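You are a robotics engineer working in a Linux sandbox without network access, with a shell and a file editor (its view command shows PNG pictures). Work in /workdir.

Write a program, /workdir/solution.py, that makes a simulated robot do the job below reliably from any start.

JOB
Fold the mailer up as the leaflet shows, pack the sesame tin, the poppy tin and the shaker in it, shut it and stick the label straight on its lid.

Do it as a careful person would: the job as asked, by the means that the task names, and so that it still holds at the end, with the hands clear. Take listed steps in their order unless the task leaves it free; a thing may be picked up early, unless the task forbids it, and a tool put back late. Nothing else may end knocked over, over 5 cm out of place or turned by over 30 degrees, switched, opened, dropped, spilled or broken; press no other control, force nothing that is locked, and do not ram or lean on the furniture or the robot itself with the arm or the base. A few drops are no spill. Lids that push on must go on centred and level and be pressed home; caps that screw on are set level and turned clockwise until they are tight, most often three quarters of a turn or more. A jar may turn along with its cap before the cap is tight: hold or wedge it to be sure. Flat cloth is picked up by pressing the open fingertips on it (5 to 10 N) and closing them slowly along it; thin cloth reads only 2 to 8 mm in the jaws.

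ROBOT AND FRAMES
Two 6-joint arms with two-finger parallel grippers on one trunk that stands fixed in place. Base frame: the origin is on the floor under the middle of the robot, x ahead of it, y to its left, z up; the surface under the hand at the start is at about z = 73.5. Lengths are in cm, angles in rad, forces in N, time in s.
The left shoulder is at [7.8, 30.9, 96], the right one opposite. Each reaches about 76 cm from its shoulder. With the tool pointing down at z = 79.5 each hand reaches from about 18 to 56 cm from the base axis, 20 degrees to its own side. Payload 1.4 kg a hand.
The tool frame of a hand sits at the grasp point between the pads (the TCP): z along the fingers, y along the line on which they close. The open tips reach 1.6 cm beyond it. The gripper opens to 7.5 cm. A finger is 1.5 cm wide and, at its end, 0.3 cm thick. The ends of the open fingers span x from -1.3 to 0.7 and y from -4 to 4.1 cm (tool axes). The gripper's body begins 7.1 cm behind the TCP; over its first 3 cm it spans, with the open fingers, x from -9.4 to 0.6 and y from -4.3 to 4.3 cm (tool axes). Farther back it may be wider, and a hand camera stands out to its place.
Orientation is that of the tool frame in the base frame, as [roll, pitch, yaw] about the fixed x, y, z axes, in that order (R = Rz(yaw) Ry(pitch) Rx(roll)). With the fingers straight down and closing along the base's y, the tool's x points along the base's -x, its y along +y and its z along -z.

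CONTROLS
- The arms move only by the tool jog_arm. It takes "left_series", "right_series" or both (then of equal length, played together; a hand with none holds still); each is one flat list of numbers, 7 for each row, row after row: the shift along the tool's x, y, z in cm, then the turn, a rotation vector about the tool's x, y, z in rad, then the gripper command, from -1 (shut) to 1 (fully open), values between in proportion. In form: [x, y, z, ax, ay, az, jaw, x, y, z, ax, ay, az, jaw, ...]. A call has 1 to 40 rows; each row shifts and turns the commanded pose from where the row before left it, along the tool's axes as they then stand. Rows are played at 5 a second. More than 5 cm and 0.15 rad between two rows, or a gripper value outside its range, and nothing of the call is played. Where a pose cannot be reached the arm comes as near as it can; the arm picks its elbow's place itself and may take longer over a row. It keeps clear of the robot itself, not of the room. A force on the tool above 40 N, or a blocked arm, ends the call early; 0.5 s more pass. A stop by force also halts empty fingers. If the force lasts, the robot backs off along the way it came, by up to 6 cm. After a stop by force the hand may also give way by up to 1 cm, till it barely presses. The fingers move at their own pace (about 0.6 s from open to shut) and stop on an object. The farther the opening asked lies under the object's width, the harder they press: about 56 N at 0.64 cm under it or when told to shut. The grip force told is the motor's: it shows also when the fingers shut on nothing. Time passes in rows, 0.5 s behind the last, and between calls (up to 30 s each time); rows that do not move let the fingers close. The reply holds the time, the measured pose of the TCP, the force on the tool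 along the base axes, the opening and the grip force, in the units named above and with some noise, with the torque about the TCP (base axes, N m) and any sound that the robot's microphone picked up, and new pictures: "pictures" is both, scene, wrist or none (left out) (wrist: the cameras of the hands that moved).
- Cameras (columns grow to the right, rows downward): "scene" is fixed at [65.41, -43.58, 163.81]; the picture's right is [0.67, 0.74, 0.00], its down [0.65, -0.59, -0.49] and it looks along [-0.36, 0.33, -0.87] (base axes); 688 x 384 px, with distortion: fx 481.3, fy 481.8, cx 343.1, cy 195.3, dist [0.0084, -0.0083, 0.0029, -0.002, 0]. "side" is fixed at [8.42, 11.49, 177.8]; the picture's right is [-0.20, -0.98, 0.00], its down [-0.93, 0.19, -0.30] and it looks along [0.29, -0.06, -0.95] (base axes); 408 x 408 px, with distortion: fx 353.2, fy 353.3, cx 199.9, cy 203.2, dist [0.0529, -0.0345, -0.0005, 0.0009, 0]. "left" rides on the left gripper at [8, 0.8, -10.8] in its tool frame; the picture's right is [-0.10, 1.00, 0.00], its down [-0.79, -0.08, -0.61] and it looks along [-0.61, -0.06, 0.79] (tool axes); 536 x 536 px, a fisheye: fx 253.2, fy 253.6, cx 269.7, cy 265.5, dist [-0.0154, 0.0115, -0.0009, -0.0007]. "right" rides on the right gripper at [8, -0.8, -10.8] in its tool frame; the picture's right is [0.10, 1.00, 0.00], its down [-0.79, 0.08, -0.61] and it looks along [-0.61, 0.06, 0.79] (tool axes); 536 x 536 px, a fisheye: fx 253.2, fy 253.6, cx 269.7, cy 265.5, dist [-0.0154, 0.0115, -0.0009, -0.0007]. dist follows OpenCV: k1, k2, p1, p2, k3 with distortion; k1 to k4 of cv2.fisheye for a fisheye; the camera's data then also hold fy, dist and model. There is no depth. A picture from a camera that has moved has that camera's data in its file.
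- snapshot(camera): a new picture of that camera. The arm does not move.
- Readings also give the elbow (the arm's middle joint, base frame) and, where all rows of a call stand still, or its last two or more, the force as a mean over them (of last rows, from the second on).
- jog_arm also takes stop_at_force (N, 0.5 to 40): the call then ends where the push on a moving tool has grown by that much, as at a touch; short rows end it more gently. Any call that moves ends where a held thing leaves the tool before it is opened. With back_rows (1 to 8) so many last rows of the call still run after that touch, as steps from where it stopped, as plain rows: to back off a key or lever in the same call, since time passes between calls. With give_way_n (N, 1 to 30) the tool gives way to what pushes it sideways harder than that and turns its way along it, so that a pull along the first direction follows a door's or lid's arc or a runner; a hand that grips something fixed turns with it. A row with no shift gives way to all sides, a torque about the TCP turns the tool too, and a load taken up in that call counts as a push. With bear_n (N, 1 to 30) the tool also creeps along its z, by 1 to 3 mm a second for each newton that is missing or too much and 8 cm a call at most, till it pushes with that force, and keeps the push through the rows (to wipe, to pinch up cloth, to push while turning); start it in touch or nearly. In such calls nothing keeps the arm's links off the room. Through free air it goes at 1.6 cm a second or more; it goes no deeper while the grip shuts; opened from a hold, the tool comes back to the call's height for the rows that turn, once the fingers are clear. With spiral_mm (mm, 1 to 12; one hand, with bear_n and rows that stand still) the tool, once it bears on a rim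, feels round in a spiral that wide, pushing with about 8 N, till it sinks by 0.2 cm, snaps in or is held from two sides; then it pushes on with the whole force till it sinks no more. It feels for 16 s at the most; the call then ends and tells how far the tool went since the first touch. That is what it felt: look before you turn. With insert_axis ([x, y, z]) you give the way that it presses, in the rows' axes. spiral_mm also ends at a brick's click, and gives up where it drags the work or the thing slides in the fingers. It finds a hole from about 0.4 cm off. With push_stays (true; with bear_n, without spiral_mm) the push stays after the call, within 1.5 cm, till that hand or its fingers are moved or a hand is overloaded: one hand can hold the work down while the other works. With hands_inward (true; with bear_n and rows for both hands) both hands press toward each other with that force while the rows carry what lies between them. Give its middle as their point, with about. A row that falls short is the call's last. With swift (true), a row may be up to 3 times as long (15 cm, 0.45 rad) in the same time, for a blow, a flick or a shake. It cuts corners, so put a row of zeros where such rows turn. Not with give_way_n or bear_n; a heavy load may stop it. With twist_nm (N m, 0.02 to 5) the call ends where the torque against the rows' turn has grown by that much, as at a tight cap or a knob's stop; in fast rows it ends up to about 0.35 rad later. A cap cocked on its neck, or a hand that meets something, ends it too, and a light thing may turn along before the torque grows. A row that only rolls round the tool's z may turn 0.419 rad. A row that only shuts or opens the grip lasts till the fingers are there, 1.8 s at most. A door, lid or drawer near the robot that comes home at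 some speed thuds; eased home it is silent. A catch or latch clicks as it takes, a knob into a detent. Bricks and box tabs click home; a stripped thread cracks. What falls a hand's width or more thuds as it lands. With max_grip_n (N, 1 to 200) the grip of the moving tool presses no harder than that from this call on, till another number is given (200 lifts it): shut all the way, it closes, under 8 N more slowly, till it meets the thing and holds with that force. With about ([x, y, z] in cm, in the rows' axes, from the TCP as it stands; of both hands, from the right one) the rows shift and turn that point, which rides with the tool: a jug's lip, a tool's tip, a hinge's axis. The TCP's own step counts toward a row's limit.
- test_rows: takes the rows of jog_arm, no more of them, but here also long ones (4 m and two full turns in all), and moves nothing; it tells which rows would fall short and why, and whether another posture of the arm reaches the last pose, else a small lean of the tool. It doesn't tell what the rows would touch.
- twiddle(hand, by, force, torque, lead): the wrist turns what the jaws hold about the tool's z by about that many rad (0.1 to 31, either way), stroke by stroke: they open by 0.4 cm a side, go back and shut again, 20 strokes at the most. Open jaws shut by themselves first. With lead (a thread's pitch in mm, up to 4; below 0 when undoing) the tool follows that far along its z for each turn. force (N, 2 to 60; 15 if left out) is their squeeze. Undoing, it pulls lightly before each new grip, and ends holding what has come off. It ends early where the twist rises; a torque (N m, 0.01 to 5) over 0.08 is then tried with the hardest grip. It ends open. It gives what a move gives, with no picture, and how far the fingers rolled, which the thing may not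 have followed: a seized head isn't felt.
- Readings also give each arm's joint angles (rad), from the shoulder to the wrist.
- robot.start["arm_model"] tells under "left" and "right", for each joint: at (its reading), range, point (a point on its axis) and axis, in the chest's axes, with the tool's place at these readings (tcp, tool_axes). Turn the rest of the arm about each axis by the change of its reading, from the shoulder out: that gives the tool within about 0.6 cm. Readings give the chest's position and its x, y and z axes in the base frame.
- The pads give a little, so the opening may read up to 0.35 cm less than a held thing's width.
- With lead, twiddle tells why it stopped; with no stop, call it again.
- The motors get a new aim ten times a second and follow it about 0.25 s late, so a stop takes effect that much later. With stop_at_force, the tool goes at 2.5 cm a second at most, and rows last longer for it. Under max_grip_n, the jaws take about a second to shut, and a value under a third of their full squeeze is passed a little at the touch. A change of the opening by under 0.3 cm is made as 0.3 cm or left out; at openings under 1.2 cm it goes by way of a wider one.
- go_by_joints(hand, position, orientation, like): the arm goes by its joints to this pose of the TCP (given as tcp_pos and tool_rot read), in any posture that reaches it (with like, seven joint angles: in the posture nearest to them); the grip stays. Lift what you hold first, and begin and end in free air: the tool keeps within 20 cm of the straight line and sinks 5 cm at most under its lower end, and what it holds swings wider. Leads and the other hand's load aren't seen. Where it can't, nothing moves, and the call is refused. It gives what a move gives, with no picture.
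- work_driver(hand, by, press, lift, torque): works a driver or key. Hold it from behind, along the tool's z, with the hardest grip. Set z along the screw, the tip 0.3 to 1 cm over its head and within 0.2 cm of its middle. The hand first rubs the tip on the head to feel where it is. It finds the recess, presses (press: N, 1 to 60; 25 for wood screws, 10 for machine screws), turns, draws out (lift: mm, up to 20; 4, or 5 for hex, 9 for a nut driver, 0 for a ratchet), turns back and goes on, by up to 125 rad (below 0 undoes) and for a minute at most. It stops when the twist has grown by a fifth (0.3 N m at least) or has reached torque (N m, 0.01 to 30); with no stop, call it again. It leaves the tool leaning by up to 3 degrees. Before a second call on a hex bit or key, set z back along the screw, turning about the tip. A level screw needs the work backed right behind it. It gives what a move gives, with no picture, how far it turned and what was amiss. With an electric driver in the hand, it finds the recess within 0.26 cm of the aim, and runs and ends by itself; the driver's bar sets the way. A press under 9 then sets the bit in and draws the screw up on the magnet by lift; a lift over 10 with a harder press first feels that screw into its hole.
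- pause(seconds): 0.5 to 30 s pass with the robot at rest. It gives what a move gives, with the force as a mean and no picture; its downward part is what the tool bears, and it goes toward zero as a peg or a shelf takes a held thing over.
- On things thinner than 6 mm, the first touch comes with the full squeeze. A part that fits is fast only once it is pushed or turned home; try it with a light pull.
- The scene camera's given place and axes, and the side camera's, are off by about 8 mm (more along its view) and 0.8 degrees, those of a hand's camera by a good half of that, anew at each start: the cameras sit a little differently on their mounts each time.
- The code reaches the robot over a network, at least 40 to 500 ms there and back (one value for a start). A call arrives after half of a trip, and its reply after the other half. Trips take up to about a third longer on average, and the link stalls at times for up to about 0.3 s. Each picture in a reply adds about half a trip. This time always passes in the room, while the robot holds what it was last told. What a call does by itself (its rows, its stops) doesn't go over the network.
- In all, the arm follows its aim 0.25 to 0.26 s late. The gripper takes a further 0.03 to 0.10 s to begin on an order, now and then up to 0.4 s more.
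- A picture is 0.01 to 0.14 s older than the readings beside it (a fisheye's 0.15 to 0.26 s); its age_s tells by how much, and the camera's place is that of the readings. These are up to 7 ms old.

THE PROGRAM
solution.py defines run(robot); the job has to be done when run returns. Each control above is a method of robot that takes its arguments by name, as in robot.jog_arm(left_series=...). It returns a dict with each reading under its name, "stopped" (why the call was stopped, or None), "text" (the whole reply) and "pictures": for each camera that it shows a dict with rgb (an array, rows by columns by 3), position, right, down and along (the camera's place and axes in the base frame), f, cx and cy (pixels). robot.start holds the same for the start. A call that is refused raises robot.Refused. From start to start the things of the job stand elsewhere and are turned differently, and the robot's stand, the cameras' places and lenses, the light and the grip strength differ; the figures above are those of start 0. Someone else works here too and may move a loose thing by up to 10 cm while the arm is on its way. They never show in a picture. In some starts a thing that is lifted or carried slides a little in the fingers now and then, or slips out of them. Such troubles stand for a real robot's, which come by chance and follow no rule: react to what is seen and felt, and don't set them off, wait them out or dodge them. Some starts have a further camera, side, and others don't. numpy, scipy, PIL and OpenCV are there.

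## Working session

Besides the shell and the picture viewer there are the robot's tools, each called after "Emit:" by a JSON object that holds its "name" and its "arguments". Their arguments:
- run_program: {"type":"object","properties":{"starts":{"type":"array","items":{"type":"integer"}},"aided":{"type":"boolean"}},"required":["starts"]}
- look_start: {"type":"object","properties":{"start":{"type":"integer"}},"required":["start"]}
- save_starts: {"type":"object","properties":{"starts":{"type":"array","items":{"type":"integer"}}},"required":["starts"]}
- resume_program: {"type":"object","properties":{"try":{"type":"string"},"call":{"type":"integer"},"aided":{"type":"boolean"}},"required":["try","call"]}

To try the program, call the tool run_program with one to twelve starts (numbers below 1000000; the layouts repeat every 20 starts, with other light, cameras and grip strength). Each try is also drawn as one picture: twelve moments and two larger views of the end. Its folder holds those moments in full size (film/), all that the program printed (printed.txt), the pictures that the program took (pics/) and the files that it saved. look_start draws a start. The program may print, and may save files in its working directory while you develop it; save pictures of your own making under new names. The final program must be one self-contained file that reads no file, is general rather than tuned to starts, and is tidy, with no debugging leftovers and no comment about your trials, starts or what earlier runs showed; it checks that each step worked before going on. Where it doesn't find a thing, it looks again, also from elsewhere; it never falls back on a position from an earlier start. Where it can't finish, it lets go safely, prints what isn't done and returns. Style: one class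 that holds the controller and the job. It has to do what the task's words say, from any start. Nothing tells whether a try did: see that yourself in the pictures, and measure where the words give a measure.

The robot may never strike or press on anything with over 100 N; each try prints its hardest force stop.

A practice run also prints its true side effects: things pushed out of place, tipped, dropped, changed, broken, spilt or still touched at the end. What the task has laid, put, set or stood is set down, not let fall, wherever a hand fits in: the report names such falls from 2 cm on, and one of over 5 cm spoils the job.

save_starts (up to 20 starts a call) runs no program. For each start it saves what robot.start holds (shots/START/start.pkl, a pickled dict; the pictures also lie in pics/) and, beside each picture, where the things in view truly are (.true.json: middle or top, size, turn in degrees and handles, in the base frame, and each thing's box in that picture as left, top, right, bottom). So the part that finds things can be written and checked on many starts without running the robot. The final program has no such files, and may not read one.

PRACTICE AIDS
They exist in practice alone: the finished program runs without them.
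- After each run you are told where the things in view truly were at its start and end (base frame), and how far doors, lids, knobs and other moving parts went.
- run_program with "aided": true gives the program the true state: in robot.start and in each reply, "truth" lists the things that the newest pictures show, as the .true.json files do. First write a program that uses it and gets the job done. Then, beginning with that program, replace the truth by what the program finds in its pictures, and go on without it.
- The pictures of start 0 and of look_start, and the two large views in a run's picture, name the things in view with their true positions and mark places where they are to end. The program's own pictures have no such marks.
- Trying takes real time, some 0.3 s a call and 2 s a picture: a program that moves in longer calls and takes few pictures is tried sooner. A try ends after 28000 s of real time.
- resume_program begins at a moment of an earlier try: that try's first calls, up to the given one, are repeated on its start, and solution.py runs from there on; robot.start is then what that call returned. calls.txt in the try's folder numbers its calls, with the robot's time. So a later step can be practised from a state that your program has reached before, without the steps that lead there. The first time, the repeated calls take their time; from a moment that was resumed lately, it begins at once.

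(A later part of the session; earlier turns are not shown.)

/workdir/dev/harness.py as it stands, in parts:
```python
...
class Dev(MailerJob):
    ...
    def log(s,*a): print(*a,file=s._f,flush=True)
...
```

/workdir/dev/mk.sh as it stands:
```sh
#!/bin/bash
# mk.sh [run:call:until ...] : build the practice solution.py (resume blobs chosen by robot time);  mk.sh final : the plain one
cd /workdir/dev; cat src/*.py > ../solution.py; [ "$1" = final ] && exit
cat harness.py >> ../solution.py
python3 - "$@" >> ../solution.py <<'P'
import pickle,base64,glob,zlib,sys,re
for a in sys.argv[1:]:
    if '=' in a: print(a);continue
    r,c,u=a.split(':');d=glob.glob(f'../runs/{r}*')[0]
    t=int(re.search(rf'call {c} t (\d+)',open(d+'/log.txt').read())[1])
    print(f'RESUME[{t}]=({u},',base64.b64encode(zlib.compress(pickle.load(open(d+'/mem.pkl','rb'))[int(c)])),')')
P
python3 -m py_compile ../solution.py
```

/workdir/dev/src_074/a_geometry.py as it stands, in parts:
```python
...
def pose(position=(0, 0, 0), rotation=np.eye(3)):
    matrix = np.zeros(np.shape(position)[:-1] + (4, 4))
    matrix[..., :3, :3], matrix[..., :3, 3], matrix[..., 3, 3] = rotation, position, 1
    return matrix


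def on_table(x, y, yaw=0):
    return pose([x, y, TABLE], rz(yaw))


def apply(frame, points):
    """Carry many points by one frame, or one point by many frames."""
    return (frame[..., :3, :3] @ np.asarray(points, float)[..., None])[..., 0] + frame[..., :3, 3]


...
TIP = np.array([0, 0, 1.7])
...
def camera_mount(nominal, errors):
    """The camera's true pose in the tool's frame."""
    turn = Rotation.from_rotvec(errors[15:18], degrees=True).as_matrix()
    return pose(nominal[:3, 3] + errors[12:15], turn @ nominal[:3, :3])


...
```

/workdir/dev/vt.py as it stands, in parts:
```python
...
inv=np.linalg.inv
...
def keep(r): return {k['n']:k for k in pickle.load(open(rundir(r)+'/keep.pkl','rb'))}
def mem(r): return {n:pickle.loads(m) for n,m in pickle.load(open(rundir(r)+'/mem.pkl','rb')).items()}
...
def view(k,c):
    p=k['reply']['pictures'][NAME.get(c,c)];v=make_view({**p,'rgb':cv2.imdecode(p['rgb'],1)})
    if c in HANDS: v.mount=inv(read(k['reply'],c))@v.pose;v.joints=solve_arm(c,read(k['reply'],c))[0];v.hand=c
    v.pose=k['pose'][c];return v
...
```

```bash
cd /workdir/dev; ./sh.py 074:143 2-8 | sed 's/ [ps][a-z]*=([^)]*)//g' | cut -c1-200 | head -70; cat > t42.py <<'E'
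import glob,re,sys
for d in sorted(glob.glob('../runs/07[234]_*')):
    st={};out={}
    for l in open(d+'/log.txt'):
        m=re.match(r'== (\d+) ',l)
        if m: out[int(m[1])]=dict(st)
        if l[0].isdigit():
            for k,v in re.findall(r' ([LR][BF]E)=(-?\d+)',l): st[k]=int(v)
    f=lambda k,n:out.get(k,{}).get(n,'-')
    print(d[8:],'LBE',f(4,'LBE'),f(5,'LBE'),f(9,'LBE'),'RBE',f(4,'RBE'),f(9,'RBE'),f(10,'RBE'),'LFE',f(9,'LFE'),'RFE',f(9,'RFE'),f(10,'RFE'))
E
python3 t42.py
```

```text
#### 074_start143
== 2 fold the left back ear call 29 t 108 228 | P[28.6 -6.6 .8]
30 confirm | S327 .92 [0 0 -.2]
31 fold_back_ear
32 fold_back_ear LBE=9
33 act LBE=91
34 act | S502 .98 [0 .1 -.2] LBE=93~2/91
== 3 fold the right back ear call 34 t 132 273 | P[28.7 -6.6 .8]
35 confirm | S369 .93 [0 .2 -.4]
36 fold_back_ear
37 fold_back_ear RBE=8
38 act RBE=91
39 act | S511 .97 [0 .1 -.2] RBE=93~2/91
== 4 raise the walls call 39 t 158 320 | P[33 5 6]
40 confirm | S433 .94 [-.1 .1 -.3]
41 act M=(33.2,3.7,7,0)
42 act | S544 .98 [.2 .2 -.7] | P[33.4 3.9 6.3]
43 confirm | S507 .95 [.1 .1 -.7]
44 raise_walls lw0.2
45 gauge le[.1 0 .7]w0.2 BW=81 LBE=93 M=(34.7,3.7,3,0) | S361 .85 [.2 0 0] BW=81~0/81
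46 gauge lw0.2 BW=38 LBE=90 M=(34.7,3.6,7,38) | S360 .95 [-1 0 -.6] tilt=39~0/?
47 bend_front_wall re[.9 .2 0]w0.2 BW=71 FW=16 M=(37,4,6,71)
48 bend_front_wall re[1.9 .1 -.5]w0.2 BW=91 FW=7 M=(41.8,4.4,7,91)
49 act M=(34.3,3.9,7,0)
50 act | S500 .97 [.1 .1 -.5] BW=45~1/91? FW=54~1/7? tilt=1~1/? L=1~2/0?
== 5 crease the front wall call 50 t 226 460 | P[34 3 -12]
51 confirm | S334 .92 [0 .2 -.4]
52 act LBE=73 M=(34.3,3.1,-7,0) | S490 .97 [.2 .2 -.3] BW=39~1/91? | P[34.5 3.3 -7.3]
53 confirm BW=38 FW=54 | S373 .94 [.1 .2 -.3]
54 confirm re[-.1 .8 .4]w0.2 FW=82 M=(34.2,3.9,-6,3) | S306 .84 [.3 .2 -.5]
55 confirm re[-.8 .1 -.4]w0.2 BW=40 FW=138 LFE=-4 M=(34.6,3.9,-4,0) RFE=-4 | S323 .93 [.1 .1 -.2]
56 crease_front le[.6 0 0]w0.0 rw0.2 LFE=-6 M=(35.2,3.6,-6,0) RFE=-6
57 crease_front FW=143 LFE=-11 RFE=-11
58 crease_front le[.9 0 .4]w0.0 FW=154 LFE=-45 M=(35.7,3.6,-6,0) RFE=-45
59 crease_front FW=90 LFE=-21 M=(35.9,3.6,-7,0) RFE=-21
60 act | S515 .96 [.1 .1 -.1] LFE=-19~1/-21 RFE=-21~2/-21
== 6 fold the front ears call 60 t 271 559 | P[36 3.7 -7.1]
61 confirm | S455 .97 [.1 .2 -.1]
62 hold_front rw0.2
63 confirm rw0.2 | S401 .91 [.1 .3 -.3]
64 sweep_front_ear le[.3 .8 -.3]w0.6 LFE=172 M=(36.4,3.5,-8,0)
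65 sweep_front_ear le[.3 .7 -.3]w0.6 re[.5 -.6 -.3]w0.7 M=(36.5,3.5,-7,0) RFE=172
66 act LFE=103 M=(35.9,4.2,-9,0) RFE=101
67 act | S520 .97 [.1 0 -.1]
== 7 lift the left side flap call 67 t 312 645 | P[36 4.2 -9.1]
68 confirm | S476 .94 [.1 0 -.1]
69 hold_front lw0.2 M=(35.7,4.2,-9,0)
70 act LOW=22 M=(35.9,4.3,-8,0)
71 act | S532 .97 [.1 .1 -.7] LOW=23~1/22
== 8 lift the right side flap call 71 t 336 682 | P[36 4.4 -8.7]
72 confirm | S395 .97 [.1 .1 -.5]
73 hold_front rw0.2 M=(35.7,4.3,-9,0)
74 act ROW=22
75 act | S522 .98 [.3 0 0] ROW=23~1/22
072_start82 LBE 91 - - RBE 91 - - LFE - RFE - -
072_start83 LBE 91 89 89 RBE 91 91 - LFE 103 RFE 96 -
072_start84 LBE 91 91 89 RBE 91 91 91 LFE 103 RFE 101 101
072_start86 LBE 91 91 91 RBE 92 92 90 LFE 94 RFE 101 101
072_start87 LBE 91 89 89 RBE 91 91 91 LFE 100 RFE 98 98
072_start88 LBE 91 90 90 RBE 91 91 91 LFE 103 RFE 101 101
072_start89 LBE 91 91 91 RBE 91 91 91 LFE 103 RFE 101 101
072_start90 LBE 91 90 90 RBE 91 91 86 LFE 103 RFE 101 101
072_start91 LBE 91 91 91 RBE 91 91 91 LFE 103 RFE 100 100
072_start92 LBE 91 90 90 RBE 91 91 89 LFE 103 RFE 101 101
072_start94 LBE 91 91 91 RBE 91 91 91 LFE 101 RFE 101 101
072_start97 LBE 91 89 89 RBE 91 91 89 LFE 103 RFE 100 100
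073_start120 LBE 91 91 91 RBE 91 91 91 LFE 103 RFE 101 101
073_start121 LBE 91 91 91 RBE 91 91 91 LFE 103 RFE 100 100
073_start122 LBE 91 89 82 RBE 91 91 91 LFE 103 RFE 101 101
073_start123 LBE 91 90 90 RBE 91 91 91 LFE 103 RFE 99 101
073_start125 LBE 91 90 90 RBE 91 91 91 LFE 103 RFE 101 101
073_start131 LBE 91 91 91 RBE 91 91 91 LFE 103 RFE 101 101
073_start133 LBE 91 91 91 RBE 91 91 91 LFE 103 RFE 97 97
073_start135 LBE 91 90 90 RBE 91 91 87 LFE 103 RFE 101 101
073_start136 LBE 91 91 91 RBE 91 91 91 LFE 102 RFE 101 101
073_start137 LBE 91 89 89 RBE 92 92 90 LFE 103 RFE 101 101
073_start138 LBE 91 90 90 RBE 91 91 91 LFE 102 RFE 101 101
073_start139 LBE 91 90 90 RBE 91 91 91 LFE 103 RFE 101 101
074_start141 LBE 91 91 91 RBE 91 91 91 LFE 103 RFE 101 101
074_start143 LBE 91 90 73 RBE 91 91 - LFE 103 RFE 101 -
074_start144 LBE 91 90 90 RBE 91 91 91 LFE 103 RFE 101 101
074_start146 LBE 91 90 90 RBE 91 91 91 LFE 102 RFE 100 100
074_start147 LBE 91 90 90 RBE 91 91 91 LFE 103 RFE 101 101
074_start148 LBE 92 90 90 RBE 91 91 91 LFE 103 RFE 101 101
074_start149 LBE 91 91 91 RBE 91 91 91 LFE 103 RFE 101 101
074_start150 LBE 91 90 83 RBE 91 91 91 LFE 103 RFE 101 101
074_start151 LBE 91 91 91 RBE 91 91 91 LFE 103 RFE 101 101
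074_start152 LBE 91 90 90 RBE 91 91 91 LFE 103 RFE 101 101
074_start154 LBE 91 91 89 RBE 91 91 91 LFE 103 RFE 101 101
074_start155 LBE 91 90 90 RBE 91 91 91 LFE 103 RFE 101 101
```

```bash
cd /workdir/dev; cat > t43.py <<'E'
import pickle,sys
for r in ('074_start143','073_start122','074_start150'):
    K=pickle.load(open(f'../runs/{r}/keep.pkl','rb'))
    print(r,[(k['n'],k['tr'].get('LBE') if 'LBE' in k['fresh'] else None, k['tr'].get('BW') if 'BW' in k['fresh'] else None) for k in K if 38<k['n']<85])
E
python3 t43.py; ./sh.py 073:122 4-8 | sed 's/ [ps][a-z]*=([^)]*)//g' | cut -c1-150 | grep -E '==|LBE';  ./sh.py 074:150 4-8 | sed 's/ [ps][a-z]*=([^)]*)//g' | cut -c1-150 | grep -E '==|LBE'; cat src/a_geometry.py | sed -n '/^# ---.*mailer/,$p' | head -90
```

```text
074_start143 [(39, 91, None), (40, 91, None), (42, 91, None), (43, 91, 0), (45, 93, 81), (46, 90, 38), (50, 89, None), (51, 89, None), (52, 73, None), (53, 73, 38), (54, 73, 39), (55, 73, 40), (60, 73, None), (61, None, 40), (63, None, 40), (67, None, None), (68, 73, 41), (71, None, None), (72, None, 41), (75, None, None), (76, None, 41), (78, 73, None), (79, None, 41), (80, None, 88), (84, 91, None)]
073_start122 [(42, 91, None), (43, 91, None), (44, 91, None), (45, 91, None), (46, 91, None), (47, 91, 0), (49, 92, 81), (50, 89, 38), (54, 89, None), (55, 89, None), (56, None, None), (57, 82, None), (58, None, None), (59, 82, 40), (60, 82, 41), (61, 82, 42), (66, None, None), (67, None, 42), (69, None, 42), (73, None, None), (74, 82, 42), (77, None, None), (78, None, 42), (81, None, None), (82, None, 42), (84, None, None)]
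074_start150 [(42, 91, None), (43, 91, None), (44, 91, None), (45, 91, 0), (47, 94, 81), (48, 90, 38), (52, 90, None), (53, 90, None), (54, None, None), (55, 83, None), (56, None, None), (57, 83, 40), (58, 83, 41), (59, 83, 42), (64, None, None), (65, None, 42), (67, None, 42), (71, None, None), (72, 83, 41), (75, None, None), (76, None, 41), (79, None, None), (80, None, 41), (82, 83, None), (83, None, 41), (84, None, 88)]
== 4 raise the walls call 42 t 177 385 | P[33 5 0]
50 gauge lw0.2 BW=38 LBE=89 M=(34.7,4.3,1,38) | S376 .92 [-1 0 -.1] tilt=38~0/?
== 5 crease the front wall call 54 t 254 568 | P[34 3 -12]
57 confirm LBE=82 | S395 .93 [.1 -.1 -.7]
== 6 fold the front ears call 66 t 309 713 | P[35 4 -11.7]
== 7 lift the left side flap call 73 t 349 805 | P[35.1 4.2 -12.8]
== 8 lift the right side flap call 77 t 374 855 | P[35 4.5 -12.6]
== 4 raise the walls call 42 t 177 388 | P[33 5 -3]
47 gauge le[0 0 .8]w0.2 BW=81 LBE=94 M=(34.9,5,-6,0) | S338 .82 [.1 -.2 .6] BW=81~0/81
48 gauge lw0.2 BW=38 LBE=90 M=(34.9,4.6,-1,37) | S362 .93 [-1 -.1 -.3] tilt=38~0/?
== 5 crease the front wall call 52 t 242 535 | P[34 3 -12]
55 confirm LBE=83 | S353 .86 [0 0 .3]
== 6 fold the front ears call 64 t 299 652 | P[36 4.3 -10.8]
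== 7 lift the left side flap call 71 t 339 731 | P[36.4 4.3 -11]
== 8 lift the right side flap call 75 t 364 776 | P[36.2 4.5 -10.6]
# ---------------------------------------------------------------- the mailer

CARD = .28                          # thickness
DEPTH, WIDTH = 5.65, 10.83          # half sizes of the base
EAR, WING = 10.48, 9.73             # v of the ears' and the wings' creases
WALL, LID = 5.8, 11.                # lengths of the walls and of the lid
BACK_CREASE = np.array([DEPTH, 0, CARD / 2])
LID_CREASE = BACK_CREASE + WALL * Z


def draw_blank():
    """The flat blank as {panel: (parent, point on its crease, axis that folds it up, outline)}."""
    def mirrored(half):
        return half + [(u, -v) for u, v in half[::-1]]

    def strip(inner, outer, half):
        return [(-half, inner), (half, inner), (half, outer), (-half, outer)]

    ear = [(5.9, EAR), (11.2, EAR), (11.15, 13.4), (9.75, 15.8), (6.1, 15.8)]
    panels = {
        "base": (None, (0, 0), Z, mirrored([(-DEPTH, WIDTH), (DEPTH, WIDTH)])),
        "front": ("base", (-DEPTH, 0), Y,
                  mirrored([(-DEPTH, EAR), (-11.4, EAR), (-11.4, 1.1), (-10.5, .5)])),
        "back": ("base", (DEPTH, 0), -Y, mirrored([(DEPTH, EAR), (11.45, EAR)])),
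        "lid": ("back", (11.45, 0), -Y, mirrored([(11.45, WING), (22.45, WING)])),
        "flap": ("lid", (22.45, 0), -Y,
                 mirrored([(22.45, 9.32), (26.2, 9.2), (27.4, 8.6), (27.86, 7.4)])),
    }
    for side in HANDS:
        for name, parent, crease, outline in (
                ("front ear", "front", EAR, [(-u, v) for u, v in ear]),
                ("back ear", "back", EAR, ear),
                ("outer", "base", WIDTH, strip(WIDTH, 16.62, 5.8)),
                ("top", ("outer", side), 16.62, strip(16.62, 17.32, 5.4)),
                ("inner", ("top", side), 17.32,
                 [(v, u) for u, v in mirrored([(17.32, 5.35), (23, 5.15), (23, 4.1), (23.3, 3.9),
                                               (23.3, 2.1), (23, 1.9)])]),
                ("wing", "lid", WING,
                 [(11.7, WING), (13, 12.3), (16.4, 14.7), (20.1, 14.7), (21.75, WING)])):
            panels[name, side] = (parent, (0, side * crease), side * X,
                                  [(u, side * v) for u, v in outline])
    return panels


def sample_outlines(panels, step=.7):
    """Points along all outlines: their place, direction, panel, and whether they are corners."""
    samples = []
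    for index, (_, _, _, outline) in enumerate(panels.values()):
        corners = np.c_[outline, np.zeros(len(outline))]
        for start, end in zip(corners, np.roll(corners, -1, 0)):
            length = np.linalg.norm(end - start)
            samples += [(start + share * (end - start), (end - start) / length, index, share == 0)
                        for share in np.linspace(0, 1, int(length / step) + 1, endpoint=False)]
    return map(np.array, zip(*samples))


PANELS = draw_blank()
RIM, RIM_DIRECTION, RIM_PANEL, RIM_CORNER = sample_outlines(PANELS)
RIM_STARTS = np.flatnonzero(np.diff(RIM_PANEL)) + 1
PLACE = ("x", "y", "yaw")
# A mailer's shape is a dict of its pose and the angle of each panel's crease. "tilt" lifts the
# base about the back crease and leaves the back wall as it stands.
FLAT = dict.fromkeys(PLACE + ("z", "roll", "tilt") + tuple(PANELS)[1:], 0.)


def panel_frames(shape):
    """For each panel, the motion that takes it from the flat blank's mid-plane into the room."""
    frames = {"base": pose([shape["x"], shape["y"], TABLE + CARD / 2 + shape["z"]], rz(shape["yaw"]))
              @ pose(DEPTH * X, ry(shape["tilt"]) @ rx(shape["roll"])) @ pose(-DEPTH * X)}
    for name, (parent, (u, v), axis, _) in PANELS.items():
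        if parent:
            angle = shape[name] + shape["tilt"] * (name == "back")
            turn = cv2.Rodrigues(axis * np.radians(angle))[0]
            frames[name] = frames[parent] @ pose([u, v, 0] - turn @ [u, v, 0], turn)
    return np.array(list(frames.values()))


def rim_points(shape, eye=None):
    """The outline points in the room; with an eye, on the faces that it sees."""
    frames = panel_frames(shape)
    if eye is not None:
        normals = frames[:, :3, 2]
        facing = np.sign(np.sum((eye - frames[:, :3, 3]) * normals, 1, keepdims=True))
        frames[:, :3, 3] += CARD / 2 * facing * normals
    return apply(frames[RIM_PANEL], RIM)
```

```bash
cd /workdir/dev; ./mk.sh 074_start143:50:6 "FINE=('slide_blank','pics')" "ATTEMPTS=1"; sed -n '/^def arm_balls/,/^def /p' src/a_geometry.py; sed -n '/^def aim/,/^def /p' src/a_geometry.py
```

```text
def aim(heading=0, pitch=0, lean=0):
    """A tool orientation. All zero: fingers down, jaws across u, camera on the robot's side."""
    return rz(heading) @ rx(lean) @ ry(-pitch) @ np.diag([-1., 1, -1])


# ---------------------------------------------------------------- the arms

TIP = np.array([0, 0, 1.7])
WRIST_TO_TCP = np.array([4.4, 0, 16.63])
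FLANGE = np.array([[0, 0, 1.], [0, 1, 0], [-1, 0, 0]])
UPPER_ARM, FOREARM, WRIST_LINK = np.array([0, 0, 26.4]), np.array([24.5, 0, 6]), 7.4
JOINT_RANGE = np.array([[-2.583, -1.535, .035, -1.535, .035, -2.059],
                        [3.019, 2.059, 3.054, 1.535, 3.106, 2.059]])
STIFFNESS = np.array([80, 80, 80, 10, 10, 10.])       # N m per rad of the joint servos
FLEX = np.array([.1, 0, .03, .1, .12, .1])            # unread give, as a share of the servos'
STICTION = np.array([4, 11, 10, 8, 5, 4]) * 1e-3      # lag of a joint behind its command
# What is calibrated in an arm: six joint offsets, six bendings per N m of gravity, the camera's
# shift and turn, and the tool's shift in the posture HOME, where the readings are nearly right.
ERROR_MEAN = np.r_[0, -.72, 1.38, -1.55, 0, 0, 0, .03, .14, .41, .6, .4, [0] * 6, .45, 0, .5]
ERROR_SPREAD = np.r_[.4, .3, .55, 2.2, 1.5, 3.5, .001, .02, [.1] * 4, .35, .3, .5, [.25] * 3, [.15] * 3]
HOME = np.array([0, .2, 2.16, .7, np.pi / 2, 0])


def shoulder(hand):
```

Emit:
{"name": "resume_program", "arguments": {"try": "074_start143", "call": 50, "aided": true}}

```text
start 143: the program ran to its end; ended at 279 s after 18 calls; force stops 0; side effects: none; picture: runs/077_start143/film.png
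truly, at the start (base frame, cm): mailer middle [28.7, -6.7, 73.6], turned -89.0 degrees; sesame tin middle [53.0, 17.8, 74.7], turned 170.0 degrees; mailer inside top [29.1, -6.7, 73.8], turned -89.0 degrees; poppy tin middle [34.6, 28.9, 74.7], turned 106.0 degrees; shaker middle [47.1, 31.3, 75.2], turned 161.0 degrees; label middle [49.4, -38.8, 81.0], turned -71.0 degrees; mailer right outer wall middle [29.0, -20.5, 73.6], turned to 0.0 degrees (shut 90.0, open 0.0); mailer right back ear middle [37.4, -19.5, 73.6], turned to 0.0 degrees (shut 90.0, open 0.0); mailer back wall middle [37.3, -6.6, 73.6], turned to -0.0 degrees (shut 90.0, open 0.0); mailer right wall top middle [29.1, -23.7, 73.6], turned to 0.0 degrees (shut 90.0, open 0.0); mailer right front ear middle [20.6, -19.9, 73.6], turned to -0.0 degrees (shut 90.0, open 0.0); mailer right inner wall middle [29.1, -26.9, 73.6], turned to 0.0 degrees (shut 90.0, open 0.0); mailer front wall middle [20.2, -6.9, 73.6], turned to -0.0 degrees (shut 90.0, open 0.0); mailer right lid wing middle [46.0, -18.2, 73.6], turned to 0.0 degrees (shut 90.0, open 0.0); mailer lid middle [45.6, -6.4, 73.6], turned to -0.0 degrees (shut 90.0, open 0.0); mailer left back ear middle [36.9, 6.4, 73.6], turned to 0.0 degrees (shut 90.0, open 0.0)
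truly, at the end (base frame, cm): mailer middle [36.3, 3.0, 73.6], turned -97.0 degrees; sesame tin middle [53.4, 49.4, 74.7], turned -154.0 degrees; mailer inside top [36.7, 2.9, 73.8], turned -97.0 degrees; poppy tin middle [33.0, 49.7, 74.7], turned 144.0 degrees; shaker middle [43.5, 49.5, 75.2], turned -174.0 degrees; label middle [49.4, -38.8, 81.0], turned -71.0 degrees; mailer left front ear middle [31.3, 16.5, 76.4], turned to -20.5 degrees (shut 90.0, open 0.0); mailer right front ear middle [28.2, -9.0, 76.4], turned to -20.5 degrees (shut 90.0, open 0.0); mailer right inner wall middle [33.9, -17.1, 73.7], turned to -0.0 degrees (shut 90.0, open 0.0); mailer right wall top middle [34.3, -13.9, 73.7], turned to 0.4 degrees (shut 90.0, open 0.0); mailer right outer wall middle [34.6, -10.7, 73.7], turned to 0.0 degrees (shut 90.0, open 0.0); mailer left inner wall middle [38.6, 23.0, 73.7], turned to -0.0 degrees (shut 90.0, open 0.0); mailer right back ear middle [41.2, -8.2, 77.3], turned to 90.7 degrees (shut 90.0, open 0.0); mailer left wall top middle [38.3, 19.8, 73.7], turned to 0.4 degrees (shut 90.0, open 0.0); mailer left outer wall middle [37.9, 16.6, 73.7], turned to 0.3 degrees (shut 90.0, open 0.0); mailer left back ear middle [43.8, 13.3, 77.2], turned to 74.2 degrees (shut 90.0, open 0.0)
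truly, parts that move: mailer right outer wall turns from 90 (shut) to 0 (open) degrees: 0 at the start, 0 to 0.7 on the way, 0 at the end; mailer right back ear turns from 90 (shut) to 0 (open) degrees: 0 at the start, 0 to 91.3 on the way, 90.7 at the end; mailer back wall turns from 90 (shut) to 0 (open) degrees: -0 at the start, -0 to 91.3 on the way, 38.6 at the end; mailer right wall top turns from 90 (shut) to 0 (open) degrees: 0 at the start, 0 to 0.5 on the way, 0.4 at the end; mailer right front ear turns from 90 (shut) to 0 (open) degrees: -0 at the start, -44.1 to 0.1 on the way, -20.5 at the end; mailer right inner wall turns from 90 (shut) to 0 (open) degrees: 0 at the start, 0 to 0 on the way, -0 at the end; mailer front wall turns from 90 (shut) to 0 (open) degrees: -0 at the start, -0 to 153.2 on the way, 89.4 at the end; mailer right lid wing turns from 90 (shut) to 0 (open) degrees: 0 at the start, 0 to 0.9 on the way, 0.9 at the end
```

```bash
cd /workdir/dev; cat ../runs/077_start143/log.txt | sed 's/ [ps][a-z]*=([^)]*)//g' | cut -c1-220 | head -16; grep -n -A22 'def arm_balls' src/*.py | cut -d- -f3-
```

```text
== 5 crease the front wall call 50 t 226 0
  PLACE [ 34.   3. -12.] 0.0 [7.8 4.7 6.6 1.9 9.  9.  9.  9.  9.  9. ]
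51 to l [-0.9 12.5 11.5] e [ 0.1 -0.   0.2] w 0.0 r [ -0.8 -12.3  11.3] e [0.2 0.2 0. ] w 0.0
52 confirm l [-1.1 12.5  2.8] e [-0.1 -0.   0. ] w 0.0 r [ -1.1 -12.3   2.6] e [-0.1  0.2 -0.2] w 0.0
  SEE 343 0.92 [34.3  4.1  6.7] err [ 0.   0.2 -0.3]
53 to l [-1.2 12.6  0.6] e [-0.2  0.1  0.3] w 0.0 r [ -1.3 -12.4   0.8] e [-0.3  0.1  0.5] w 0.0
54 to l [-2.1 12.7  0.6] e [-0.2  0.1  0.3] w 0.0 r [ -0.3 -12.2   0.7] e [-0.4  0.1  0.4] w 0.0
55 to l [ 0.6 12.1  0.7] e [ 2.5 -0.5  0.4] w 0.0 r [ -0.8 -12.1   0.8] e [-0.9  0.2  0.5] w 0.0 LBE=88 M=(34.4,3.3,1,0)
56 to l [ 0.9 12.   0.7] e [ 2.9 -0.6  0.4] w 0.0 r [ -0.3 -12.    0.8] e [-0.4  0.2  0.5] w 0.0 LBE=85 M=(34.6,3.1,-2,0)
57 to l [ 1.  12.2  0.7] e [ 3.  -0.5  0.4] w 0.0 r [ -0.1 -12.    0.8] e [-0.2  0.3  0.6] w 0.0 LBE=80 M=(34.6,3,-5,0)
58 to l [ 2.  11.9  0.7] e [ 3.  -0.6  0.4] w 0.0 r [ -1.  -12.    0.9] e [0.  0.5 0.6] w 0.0 LBE=75 M=(34.5,2.8,-9,0)
59 to l [ 1.  12.1  0.7] e [ 2.  -0.4  0.4] w 0.0 r [ -0.7 -12.3   0.9] e [0.3 0.2 0.6] w 0.0 M=(34.4,2.9,-8,0)
60 act l [-5.5 19.5 14.1] e [-0.4  0.1  0.1] w 7.0 r [  3.1 -19.6  14.3] e [-0.1  0.1  0.3] w 7.0
  SEE 490 0.98 [34.6  3.  -8.1] err [ 0.2  0.1 -0.1] BW=39~1/91?
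  PLACE [34.6  3.  -8.1] 0.0 [9.  4.  4.1 3.3 9.  9.  9.  9.  9.  9. ]
61 confirm l [-4.7 19.7 14.1] e [-0.3  0.2  0.1] w 7.0 r [-8.5 -1.5  9. ] e [-0.2  0.  -0.1] w 5.2 BW=38 FW=54
src/c_finders.py:152:def arm_balls(hand, joints, widths):
    """Centres and radii of balls that cover a gripper and its wrist in a series of postures."""
    at, turns, tool = links(hand, joints)
    balls = [(at[4] + 4 * turns[3][..., 2], 4), (at[3], 4), (apply(tool, [8.3, .8 * hand, -12.4]), 2.4)]
    for side in (-1, 1):
        jaw = tool[..., :3, 1] * side * widths[..., None] / 2
        for x, y, z, radius in ((0, .15, 1.3, .4), (-1.2, .4, -.8, 1.2), (-4, .8, -2.6, 1),
                                (-8, .8, -3.8, .8), (0, 1, -4.5, 1)):
            balls.append((apply(tool, [x, side * y, z]) + jaw, radius))
        balls += [(apply(tool, [x, side * 2.8, -8.5]), 1.8) for x in (-1, -8)]
    centres, radii = zip(*balls)
    return np.stack(centres, -2), np.array(radii)
```

```bash
cd /workdir/dev; cat src/c_finders.py | sed -n '1,150p'; cat vt.py; ./sh.py 074:146 15-15 | sed 's/ [ps][a-z]*=([^)]*)//g' | cut -c1-200
```

```text
# ---------------------------------------------------------------- the other things

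# Diameter, height, place across the box (v), and the height and colour of the band that marks it.
GOODS = {
    "sesame tin": (5.4, 2.4, -5.7, 2.15, lambda view: (view.magenta < -.2) & (view.warmth > .65)),
    "poppy tin": (5.4, 2.4, .4, 2.15, lambda view: (view.warmth < -.22) & (view.light > .25)),
    "shaker": (4.4, 3.4, 6., 1.6, lambda view: (view.magenta < -.45) & (view.warmth < .2)),
}
GRIP_HEIGHT, CARRY_HEIGHT = 2.45, 10.3
PITCHES = (0, 10, 20, 30, 38, 45, 51)       # the flatter a hand, the farther it reaches
LABEL = np.array([4.5, 3.])                 # half length and half width
LABEL_V = -2.3                              # where the leaflet shows it on the lid
FEEDER = np.array([[-2.1, -6, -1], [9.7, 6, 7.5]])      # corners, from below the label's middle
LEAFLET_HALF, LEAFLET_LEAN = 21, 30
WORK_AREA, MAP_STEP = (10, 88, -58, 66), .5


def plane(area, height, step):
    """A grid of points over (x from, x to, y from, y to), at a height above the table."""
    x, y = np.arange(area[0], area[1], step), np.arange(area[2], area[3], step)
    return np.stack(np.broadcast_arrays(x[:, None], y[None], TABLE + height), -1)


def around(place, reach):
    return place[0] - reach, place[0] + reach, place[1] - reach, place[1] + reach


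def roundness(view, grid, diameter, step):
    """For each point of a level grid, how well (0 to 1) a circle around it shows."""
    along_x, along_y = np.gradient(np.log(pick(view.rgb, project(view, grid)) + 10), step, axis=(0, 1))
    edges = np.sum((along_x + 1j * along_y) ** 2, 2)
    edges /= abs(edges) + .1
    span = np.arange(-int(3.2 / step), int(3.2 / step) + 1) * step
    offset = span[:, None] + 1j * span[None]
    ring = np.exp(-((abs(offset) - diameter / 2 + .15) / .25) ** 2 + 2j * np.angle(offset))
    ring /= abs(ring).sum()
    return sum(cv2.filter2D(part(edges), -1, part(ring)) for part in (np.real, np.imag))


def find_container(view, name, area, step=.2):
    """A standing tin or shaker, by its coloured band and its rims, as (how well it shows, x, y)."""
    diameter, height, _, band, marked = GOODS[name]
    top = plane(area, height, step)
    score = roundness(view, top, diameter, step) + .7 * roundness(view, top - height * Z, diameter, step)
    likely = np.unravel_index(np.argsort(-score, axis=None)[:5000], score.shape)
    spots = top[likely]
    facing = bearing((view.pose[:3, 3] - spots).T)[:, None] + np.arange(-60, 61, 20)
    side = spots[:, None] + diameter / 2 * rz(facing) @ X + (band - height) * Z
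    side = np.hstack([side - .3 * Z, side + .3 * Z])
    score = score[likely] * (pick(marked(view), project(view, side)).mean(1) > .4)
    return score.max(), *spots[score.argmax(), :2]


def find_label(view, area, height, step=.1):
    """The label lying level at a height, as (misfit in cm, x, y, heading), or None."""
    grid = plane(area, height, step)
    white = (view.light > 1) & (view.warmth > .14) & (abs(view.magenta) < .15)
    mask = (pick(white, project(view, grid)) > .5).astype("u1")
    # Closing fills in the print; opening takes off the feeder's bright bar.
    mask = cv2.morphologyEx(cv2.morphologyEx(mask, cv2.MORPH_CLOSE, disc(8)), cv2.MORPH_OPEN, disc(6))
    found = []
    for contour in cv2.findContours(mask, cv2.RETR_EXTERNAL, cv2.CHAIN_APPROX_NONE)[0]:
        if 38 < cv2.contourArea(contour) * step ** 2 < 75:
            rim = grid[contour[:, 0, 1], contour[:, 0, 0], :2]

            def misfit(guess):
                local = (rim - guess[:2]) @ rz(guess[2])[:2, :2]
                return (abs(local) - LABEL).max(1) - .3 * np.tanh(guess[3])

            for heading in (-60, 0, 60):
                fit = least_squares(misfit, [*rim.mean(0), heading, 0], loss="cauchy", f_scale=.15)
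                found.append((np.percentile(abs(fit.fun), 75), *fit.x[:2], (fit.x[2] + 90) % 180 - 90))
    return min(found) if found and min(found)[0] < .3 else None


def feeder_light(view, label):
    """How bright it is where the feeder's top would show around a label's frame."""
    top = [[(u, v, FEEDER[1, 2]) for v in (-3, -1, 1, 3)] for u in (5.3, 6, 6.7)]
    return np.median(pick(view.light, project(view, apply(label, top))))


def map_table(views):
    """A map of the work area that tells where bare table (or flat card) was seen."""
    grid = plane(WORK_AREA, 0, MAP_STEP)
    return sum(pick((abs(view.warmth - 1.4 * view.magenta) < .14) & (view.light > .5),
                    project(view, grid)) for view in views) > 1.5


def is_bare(table, points):
    """The map's values at a 2-D array of points."""
    return pick(table, (points[..., 1::-1] - WORK_AREA[2::-2]) / MAP_STEP)


def find_leaflet(table):
    """The frame at the middle of the leaflet's foot: where bare table ends over its width."""
    foot = np.linspace(-LEAFLET_HALF, LEAFLET_HALF, 43)[:, None] * Y
    beside = np.array([[u, v * (LEAFLET_HALF + 1), 0] for u in range(1, 8) for v in (-1, 1)])
    frames = np.array([on_table(x, y, yaw) for x in np.arange(50, 80, .7)
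                       for y in range(-30, 31, 2) for yaw in range(-14, 15, 2)])

    def share(points):
        return is_bare(table, apply(frames[:, None], points)).mean(1)

    return frames[np.argmax(share(foot - .7 * X) - share(foot + .7 * X) + .5 * share(beside))]


def calibrate(shots, shape):
    """Fit both arms' errors and the blank's place to wrist pictures of the flat blank.

    A shot holds a view and outline points of the blank, with the pixels and normals of the
    edges on which they show. Gives the errors, the place and each shot's misfit.
    """
    def unpack(values):
        return ({hand: ERROR_MEAN + ERROR_SPREAD * part
                 for hand, part in zip(HANDS, np.split(values[3:], 2))}, on_table(*values[:3]))

    def misfits(values):
        errors, blank = unpack(values)
        place_cameras([shot.view for shot in shots], errors)
        return np.array([np.sum((project(shot.view, apply(blank, shot.points)) - shot.pixels) * shot.normals, 1)
                         for shot in shots])

    values = np.r_[[shape[key] for key in PLACE], np.zeros(2 * len(ERROR_MEAN))]
    weights = 1
    for _ in range(3):
        values = least_squares(lambda trial: np.r_[(.4 * weights * misfits(trial)).ravel(), trial[3:]],
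                               values, method="lm", xtol=1e-4).x
        offsets = misfits(values)
        misfit = np.sqrt(np.mean(offsets ** 2, 1))
        weights = 1 / (1 + (np.maximum(abs(offsets), misfit[:, None]) / (3 * np.median(misfit))) ** 2)
    return unpack(values)[0], values[:3], misfit


def place_cameras(views, errors):
    """Give the wrist pictures of free hands the camera poses that follow from the arms' errors."""
    for hand in HANDS:
        own = [view for view in views if view.hand == hand]
        tools = true_tool(hand, np.array([view.joints for view in own]), errors[hand])
        for view, camera in zip(own, tools @ camera_mount(own[0].mount, errors[hand])):
            view.pose = camera


def box_distance(points, corners):
    """Signed distance of points from a box that is given by two corners."""
    beyond = np.maximum(corners[0] - points, points - corners[1])
    return np.linalg.norm(np.maximum(beyond, 0), axis=-1) + np.minimum(beyond.max(-1), 0)


TRUNK = (np.array([[-20, -60, 79], [16.2, 60, 86.5]]), np.array([[-20, -8, 0], [13.1, 8, 200]]))

"""offline helpers"""
import pickle,glob,time,sys,os
exec(''.join(open(f).read() for f in sorted(glob.glob('/workdir/dev/src/*.py')))+open('/workdir/dev/harness.py').read())
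np.set_printoptions(precision=2,suppress=True,linewidth=200)
inv=np.linalg.inv
def rundir(r): return sorted(glob.glob(f'/workdir/runs/{r}') or glob.glob(f'/workdir/runs/{r}*'))[0] if ':' not in r else '/workdir/runs/%s_start%s'%tuple(r.split(':'))
def keep(r): return {k['n']:k for k in pickle.load(open(rundir(r)+'/keep.pkl','rb'))}
def mem(r): return {n:pickle.loads(m) for n,m in pickle.load(open(rundir(r)+'/mem.pkl','rb')).items()}
def read(r,h): return pose(r[NAME[h]+'_tcp_pos'],Rotation.from_euler('xyz',r[NAME[h]+'_tool_rot']).as_matrix())
def view(k,c):
    p=k['reply']['pictures'][NAME.get(c,c)];v=make_view({**p,'rgb':cv2.imdecode(p['rgb'],1)})
    if c in HANDS: v.mount=inv(read(k['reply'],c))@v.pose;v.joints=solve_arm(c,read(k['reply'],c))[0];v.hand=c
    v.pose=k['pose'][c];return v
def draw(v,shape=None,S=400,cls=False,c=None):
    im=np.ascontiguousarray(v.rgb.clip(0,255).astype('u1')[...,::-1]) if not cls else cv2.cvtColor((v.card*100+128).astype('u1'),cv2.COLOR_GRAY2BGR)
    o=np.zeros(2);n=536
    if not v.fisheye: n=260;o=np.clip(project(v,np.array([*(c if c is not None else [shape['x']+3,shape['y']]),78])).astype(int)-130,0,[688-n,384-n]);im=im[o[1]:o[1]+n,o[0]:o[0]+n]
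    im=cv2.resize(im,(S,S),interpolation=cv2.INTER_AREA if S<n else cv2.INTER_CUBIC);f=lambda p:np.rint(((p-o+.5)*S/n-.5)*16).astype('i4')
    if shape:
        px=project(v,rim_points(shape,v.pose[:3,3]));cv2.polylines(im,np.split(f(px),RIM_STARTS),True,(0,255,255),1,cv2.LINE_AA,4)
        i,nn,off,_=match_outline(v,shape,3)
        for p in f(px[i]+nn*off[:,None]): cv2.circle(im,tuple(map(int,p)),24,(0,200,0),-1,cv2.LINE_AA,4)
    return im
def sheet(ims,n=3,f='/workdir/dev/v.png'):
    ims=list(ims);n=min(n,len(ims));ims+=[ims[0]*0]*(-len(ims)%n);cv2.imwrite(f,np.vstack([np.hstack(ims[i:i+n]) for i in range(0,len(ims),n)]))
if __name__=='__main__':
    # vt.py run[:start] 12l 12R 14s ... (capital = with model)
    ims=[]
    for a in sys.argv[1:]:
        if a[-1].isdigit(): K=keep(a);continue
        k=K[int(a[:-1])];sh=k.get('fit',k['shape']);im=draw(view(k,{'l':1,'r':-1,'s':'scene'}[a[-1].lower()]),sh if a[-1].isupper() else None,int(os.environ.get('S',400)),c=[sh['x']+3,sh['y']]);cv2.putText(im,a,(4,16),0,.5,(0,255,255),1);ims.append(im)
    sheet(ims,int(os.environ.get('C',3)))
#### 074_start146
== 15 stick the label on call 152 t 684 1532 | P[44 6 30] | P[44 6 30] | P[44 6 30] | P[44 6 30] | P[44 6 30] | P[44 6 30] | P[44 6 30]
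153 act LIW=98 M=(44.6,5.4,27,0) RIW=96
154 act TF=88 | S359 .96 [.2 .2 .3] | P[44.8 5.6 27.3]
155 search | SEE label [32.8 -34.6 28.9] (32.5, -34.8, 81.0, 29.0, 0)
156 take_label label=(35.3,-33.7,84.1,28,43)
157 take_label label=(35,-33.8,86.8,28,49)
158 confirm label=(48.8,4.9,85.1,27,50) | S353 .97 [.2 -.2 .4]
159 act le[.3 -.4 .7]w0.0 re[.4 0 .8]w0.0 label=(47.7,4.1,80.4,27,2)
160 act le[.3 -.5 .8]w0.0 rw1.5 label=(47.4,3.9,79.5,27,2)
161 act rw1.5
162 act le[.4 -.3 .7]w0.0 rw1.5 label=(47.4,3.7,79.5,27,2)
163 act rw1.5
164 act | S350 .98 [.2 .1 -.1] | SEE label [.2 47.8 3.8 24] None (47.4, 3.7, 79.5, 27.0, 2)
== END 164 772 1705
```

```bash
cd /workdir/dev; cat > t44.py <<'E'
from vt import *
import re
rows=[]
for d in sorted(glob.glob('../runs/07[234]_*')):
    K=pickle.load(open(d+'/keep.pkl','rb'))
    ks=[k for k in K if 'label' in k['tr'] and k['tr']['label'][4]>30 and 'fit' in k]
    if not ks: continue
    k=ks[0];M=mem(d[8:]);m=M[max(M)];v=view(k,-1)
    tool=v.pose@inv(camera_mount(v.mount,m['errors'][-1]))
    L=np.array(k['tr']['label']);p=apply(inv(tool),L[:3])-TIP
    print(d[8:],k['n'],p,round(L[3]-k['fit']['yaw'],1),L[4],'label' in k['fresh'],'toolx',(on_table(0,0,k['fit']['yaw'])[:3,:3].T@tool[:3,0]),'feeder',m['label'])
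E
python3 t44.py; S=500 python3 vt.py 074:146 158l 158r 158s
```

```text
072_start84 150 [-0.48 -0.45  3.16] -0.4 51.0 True toolx [ 0.  1. -0.] feeder [ 35.06 -31.98  26.89]
072_start86 183 [-1.31 -0.44  3.  ] -0.4 51.0 True toolx [-0.24  0.94  0.24] feeder [ 32.57 -35.2   28.5 ]
072_start87 162 [-0.14  0.75  3.07] -0.6 50.0 True toolx [-0.01 -1.   -0.  ] feeder [ 48.01 -36.99   7.06]
072_start88 157 [-0.26  0.42  2.85] 1.3 50.0 True toolx [ 0.01 -1.    0.  ] feeder [ 42.77 -35.14 -29.7 ]
072_start89 173 [-0.12 -0.44  3.3 ] -0.2 51.0 True toolx [0. 1. 0.] feeder [ 34.08 -39.89  -0.11]
072_start90 161 [-0.69 -0.36  2.83] -0.5 50.0 True toolx [-0.12  0.98  0.12] feeder [ 35.71 -40.91 -14.25]
072_start92 175 [0.06 0.52 3.21] -0.6 50.0 True toolx [-0.01 -1.   -0.  ] feeder [ 50.72 -33.27 -30.68]
072_start94 155 [0.07 0.29 2.82] 0.4 50.0 True toolx [ 0.   -1.   -0.01] feeder [ 36.68 -28.75 -32.98]
073_start120 204 [-0.66 -0.52  3.23] 0.3 52.0 True toolx [-0.13  0.98  0.12] feeder [ 36.42 -40.54  26.6 ]
073_start121 184 [ 0.48 -0.49  2.93] -0.2 51.0 True toolx [ 0.  1. -0.] feeder [ 41.02 -25.47  25.88]
073_start122 157 [ 0.22 -0.6   2.79] 0.1 51.0 True toolx [-0.01  1.    0.  ] feeder [ 39.89 -41.31  27.94]
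073_start123 169 [ 0.24 -0.62  3.39] 0.5 50.0 True toolx [-0.  1. -0.] feeder [ 49.25 -39.06  18.46]
073_start125 148 [-0.53  0.65  2.98] -0.1 51.0 True toolx [-0. -1.  0.] feeder [ 45.65 -32.24 -14.69]
073_start131 212 [-0.13  0.58  2.44] 0.0 50.0 True toolx [-0.01 -1.   -0.  ] feeder [ 38.64 -21.54 -37.99]
073_start133 154 [-1.43  0.47  2.42] 1.6 51.0 True toolx [-0.23 -0.94  0.24] feeder [ 31.45 -31.12 -16.41]
073_start135 154 [ 3.01 -3.59  2.95] 61.9 93.0 True toolx [-0.83  0.43 -0.35] feeder [ 59.55 -26.04   6.86]
073_start136 153 [-0.4   0.61  2.63] 0.3 51.0 True toolx [-0. -1. -0.] feeder [ 48.3  -30.03 -12.68]
073_start137 147 [ 0.39 -0.54  3.2 ] 0.1 51.0 True toolx [-0.01  1.   -0.01] feeder [ 56.46 -15.92  26.34]
073_start138 151 [-0.34  0.61  2.42] 0.3 50.0 True toolx [ 0.01 -1.   -0.  ] feeder [ 41.22 -33.51 -36.96]
073_start139 156 [ 0.73 -0.41  2.68] 0.7 50.0 True toolx [-0.    1.   -0.01] feeder [ 52.15 -17.56  10.06]
074_start141 157 [ 0.03 -0.41  3.36] 0.1 51.0 True toolx [-0.01  1.   -0.  ] feeder [ 40.81 -25.31  25.43]
074_start144 147 [-0.48 -0.49  3.6 ] -0.5 50.0 True toolx [-0.12  0.99  0.11] feeder [ 34.96 -32.09  26.32]
074_start146 158 [-1.59 -0.4   4.22] -0.4 50.0 True toolx [-0.25  0.94  0.24] feeder [ 32.6  -35.09  28.54]
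074_start147 158 [-0.39  0.76  3.32] 0.6 50.0 True toolx [ 0. -1.  0.] feeder [ 48.15 -36.96   6.72]
074_start148 149 [-0.25  0.57  2.48] -0.5 50.0 True toolx [-0. -1.  0.] feeder [ 42.86 -35.14 -30.05]
074_start149 152 [-0.52 -0.52  2.71] -0.3 51.0 True toolx [-0.  1.  0.] feeder [ 34.08 -39.96  -0.81]
074_start150 155 [-0.14 -0.46  3.84] -0.2 52.0 True toolx [-0.12  0.98  0.13] feeder [ 35.75 -40.87 -14.8 ]
074_start151 187 [-0.51  0.49  2.66] 0.1 50.0 True toolx [-0.01 -1.    0.01] feeder [ 38.73 -21.45 -38.01]
074_start152 160 [-0.56  0.66  2.39] 0.3 50.0 True toolx [ 0. -1.  0.] feeder [ 51.27 -33.37 -30.6 ]
074_start154 152 [0.05 0.33 3.46] 1.5 51.0 True toolx [ 0.02 -1.    0.  ] feeder [ 36.86 -28.72 -33.09]
074_start155 154 [ 0.43 -0.68  2.95] 1.3 51.0 True toolx [-0.  1. -0.] feeder [ 59.4  -26.03   7.18]
```

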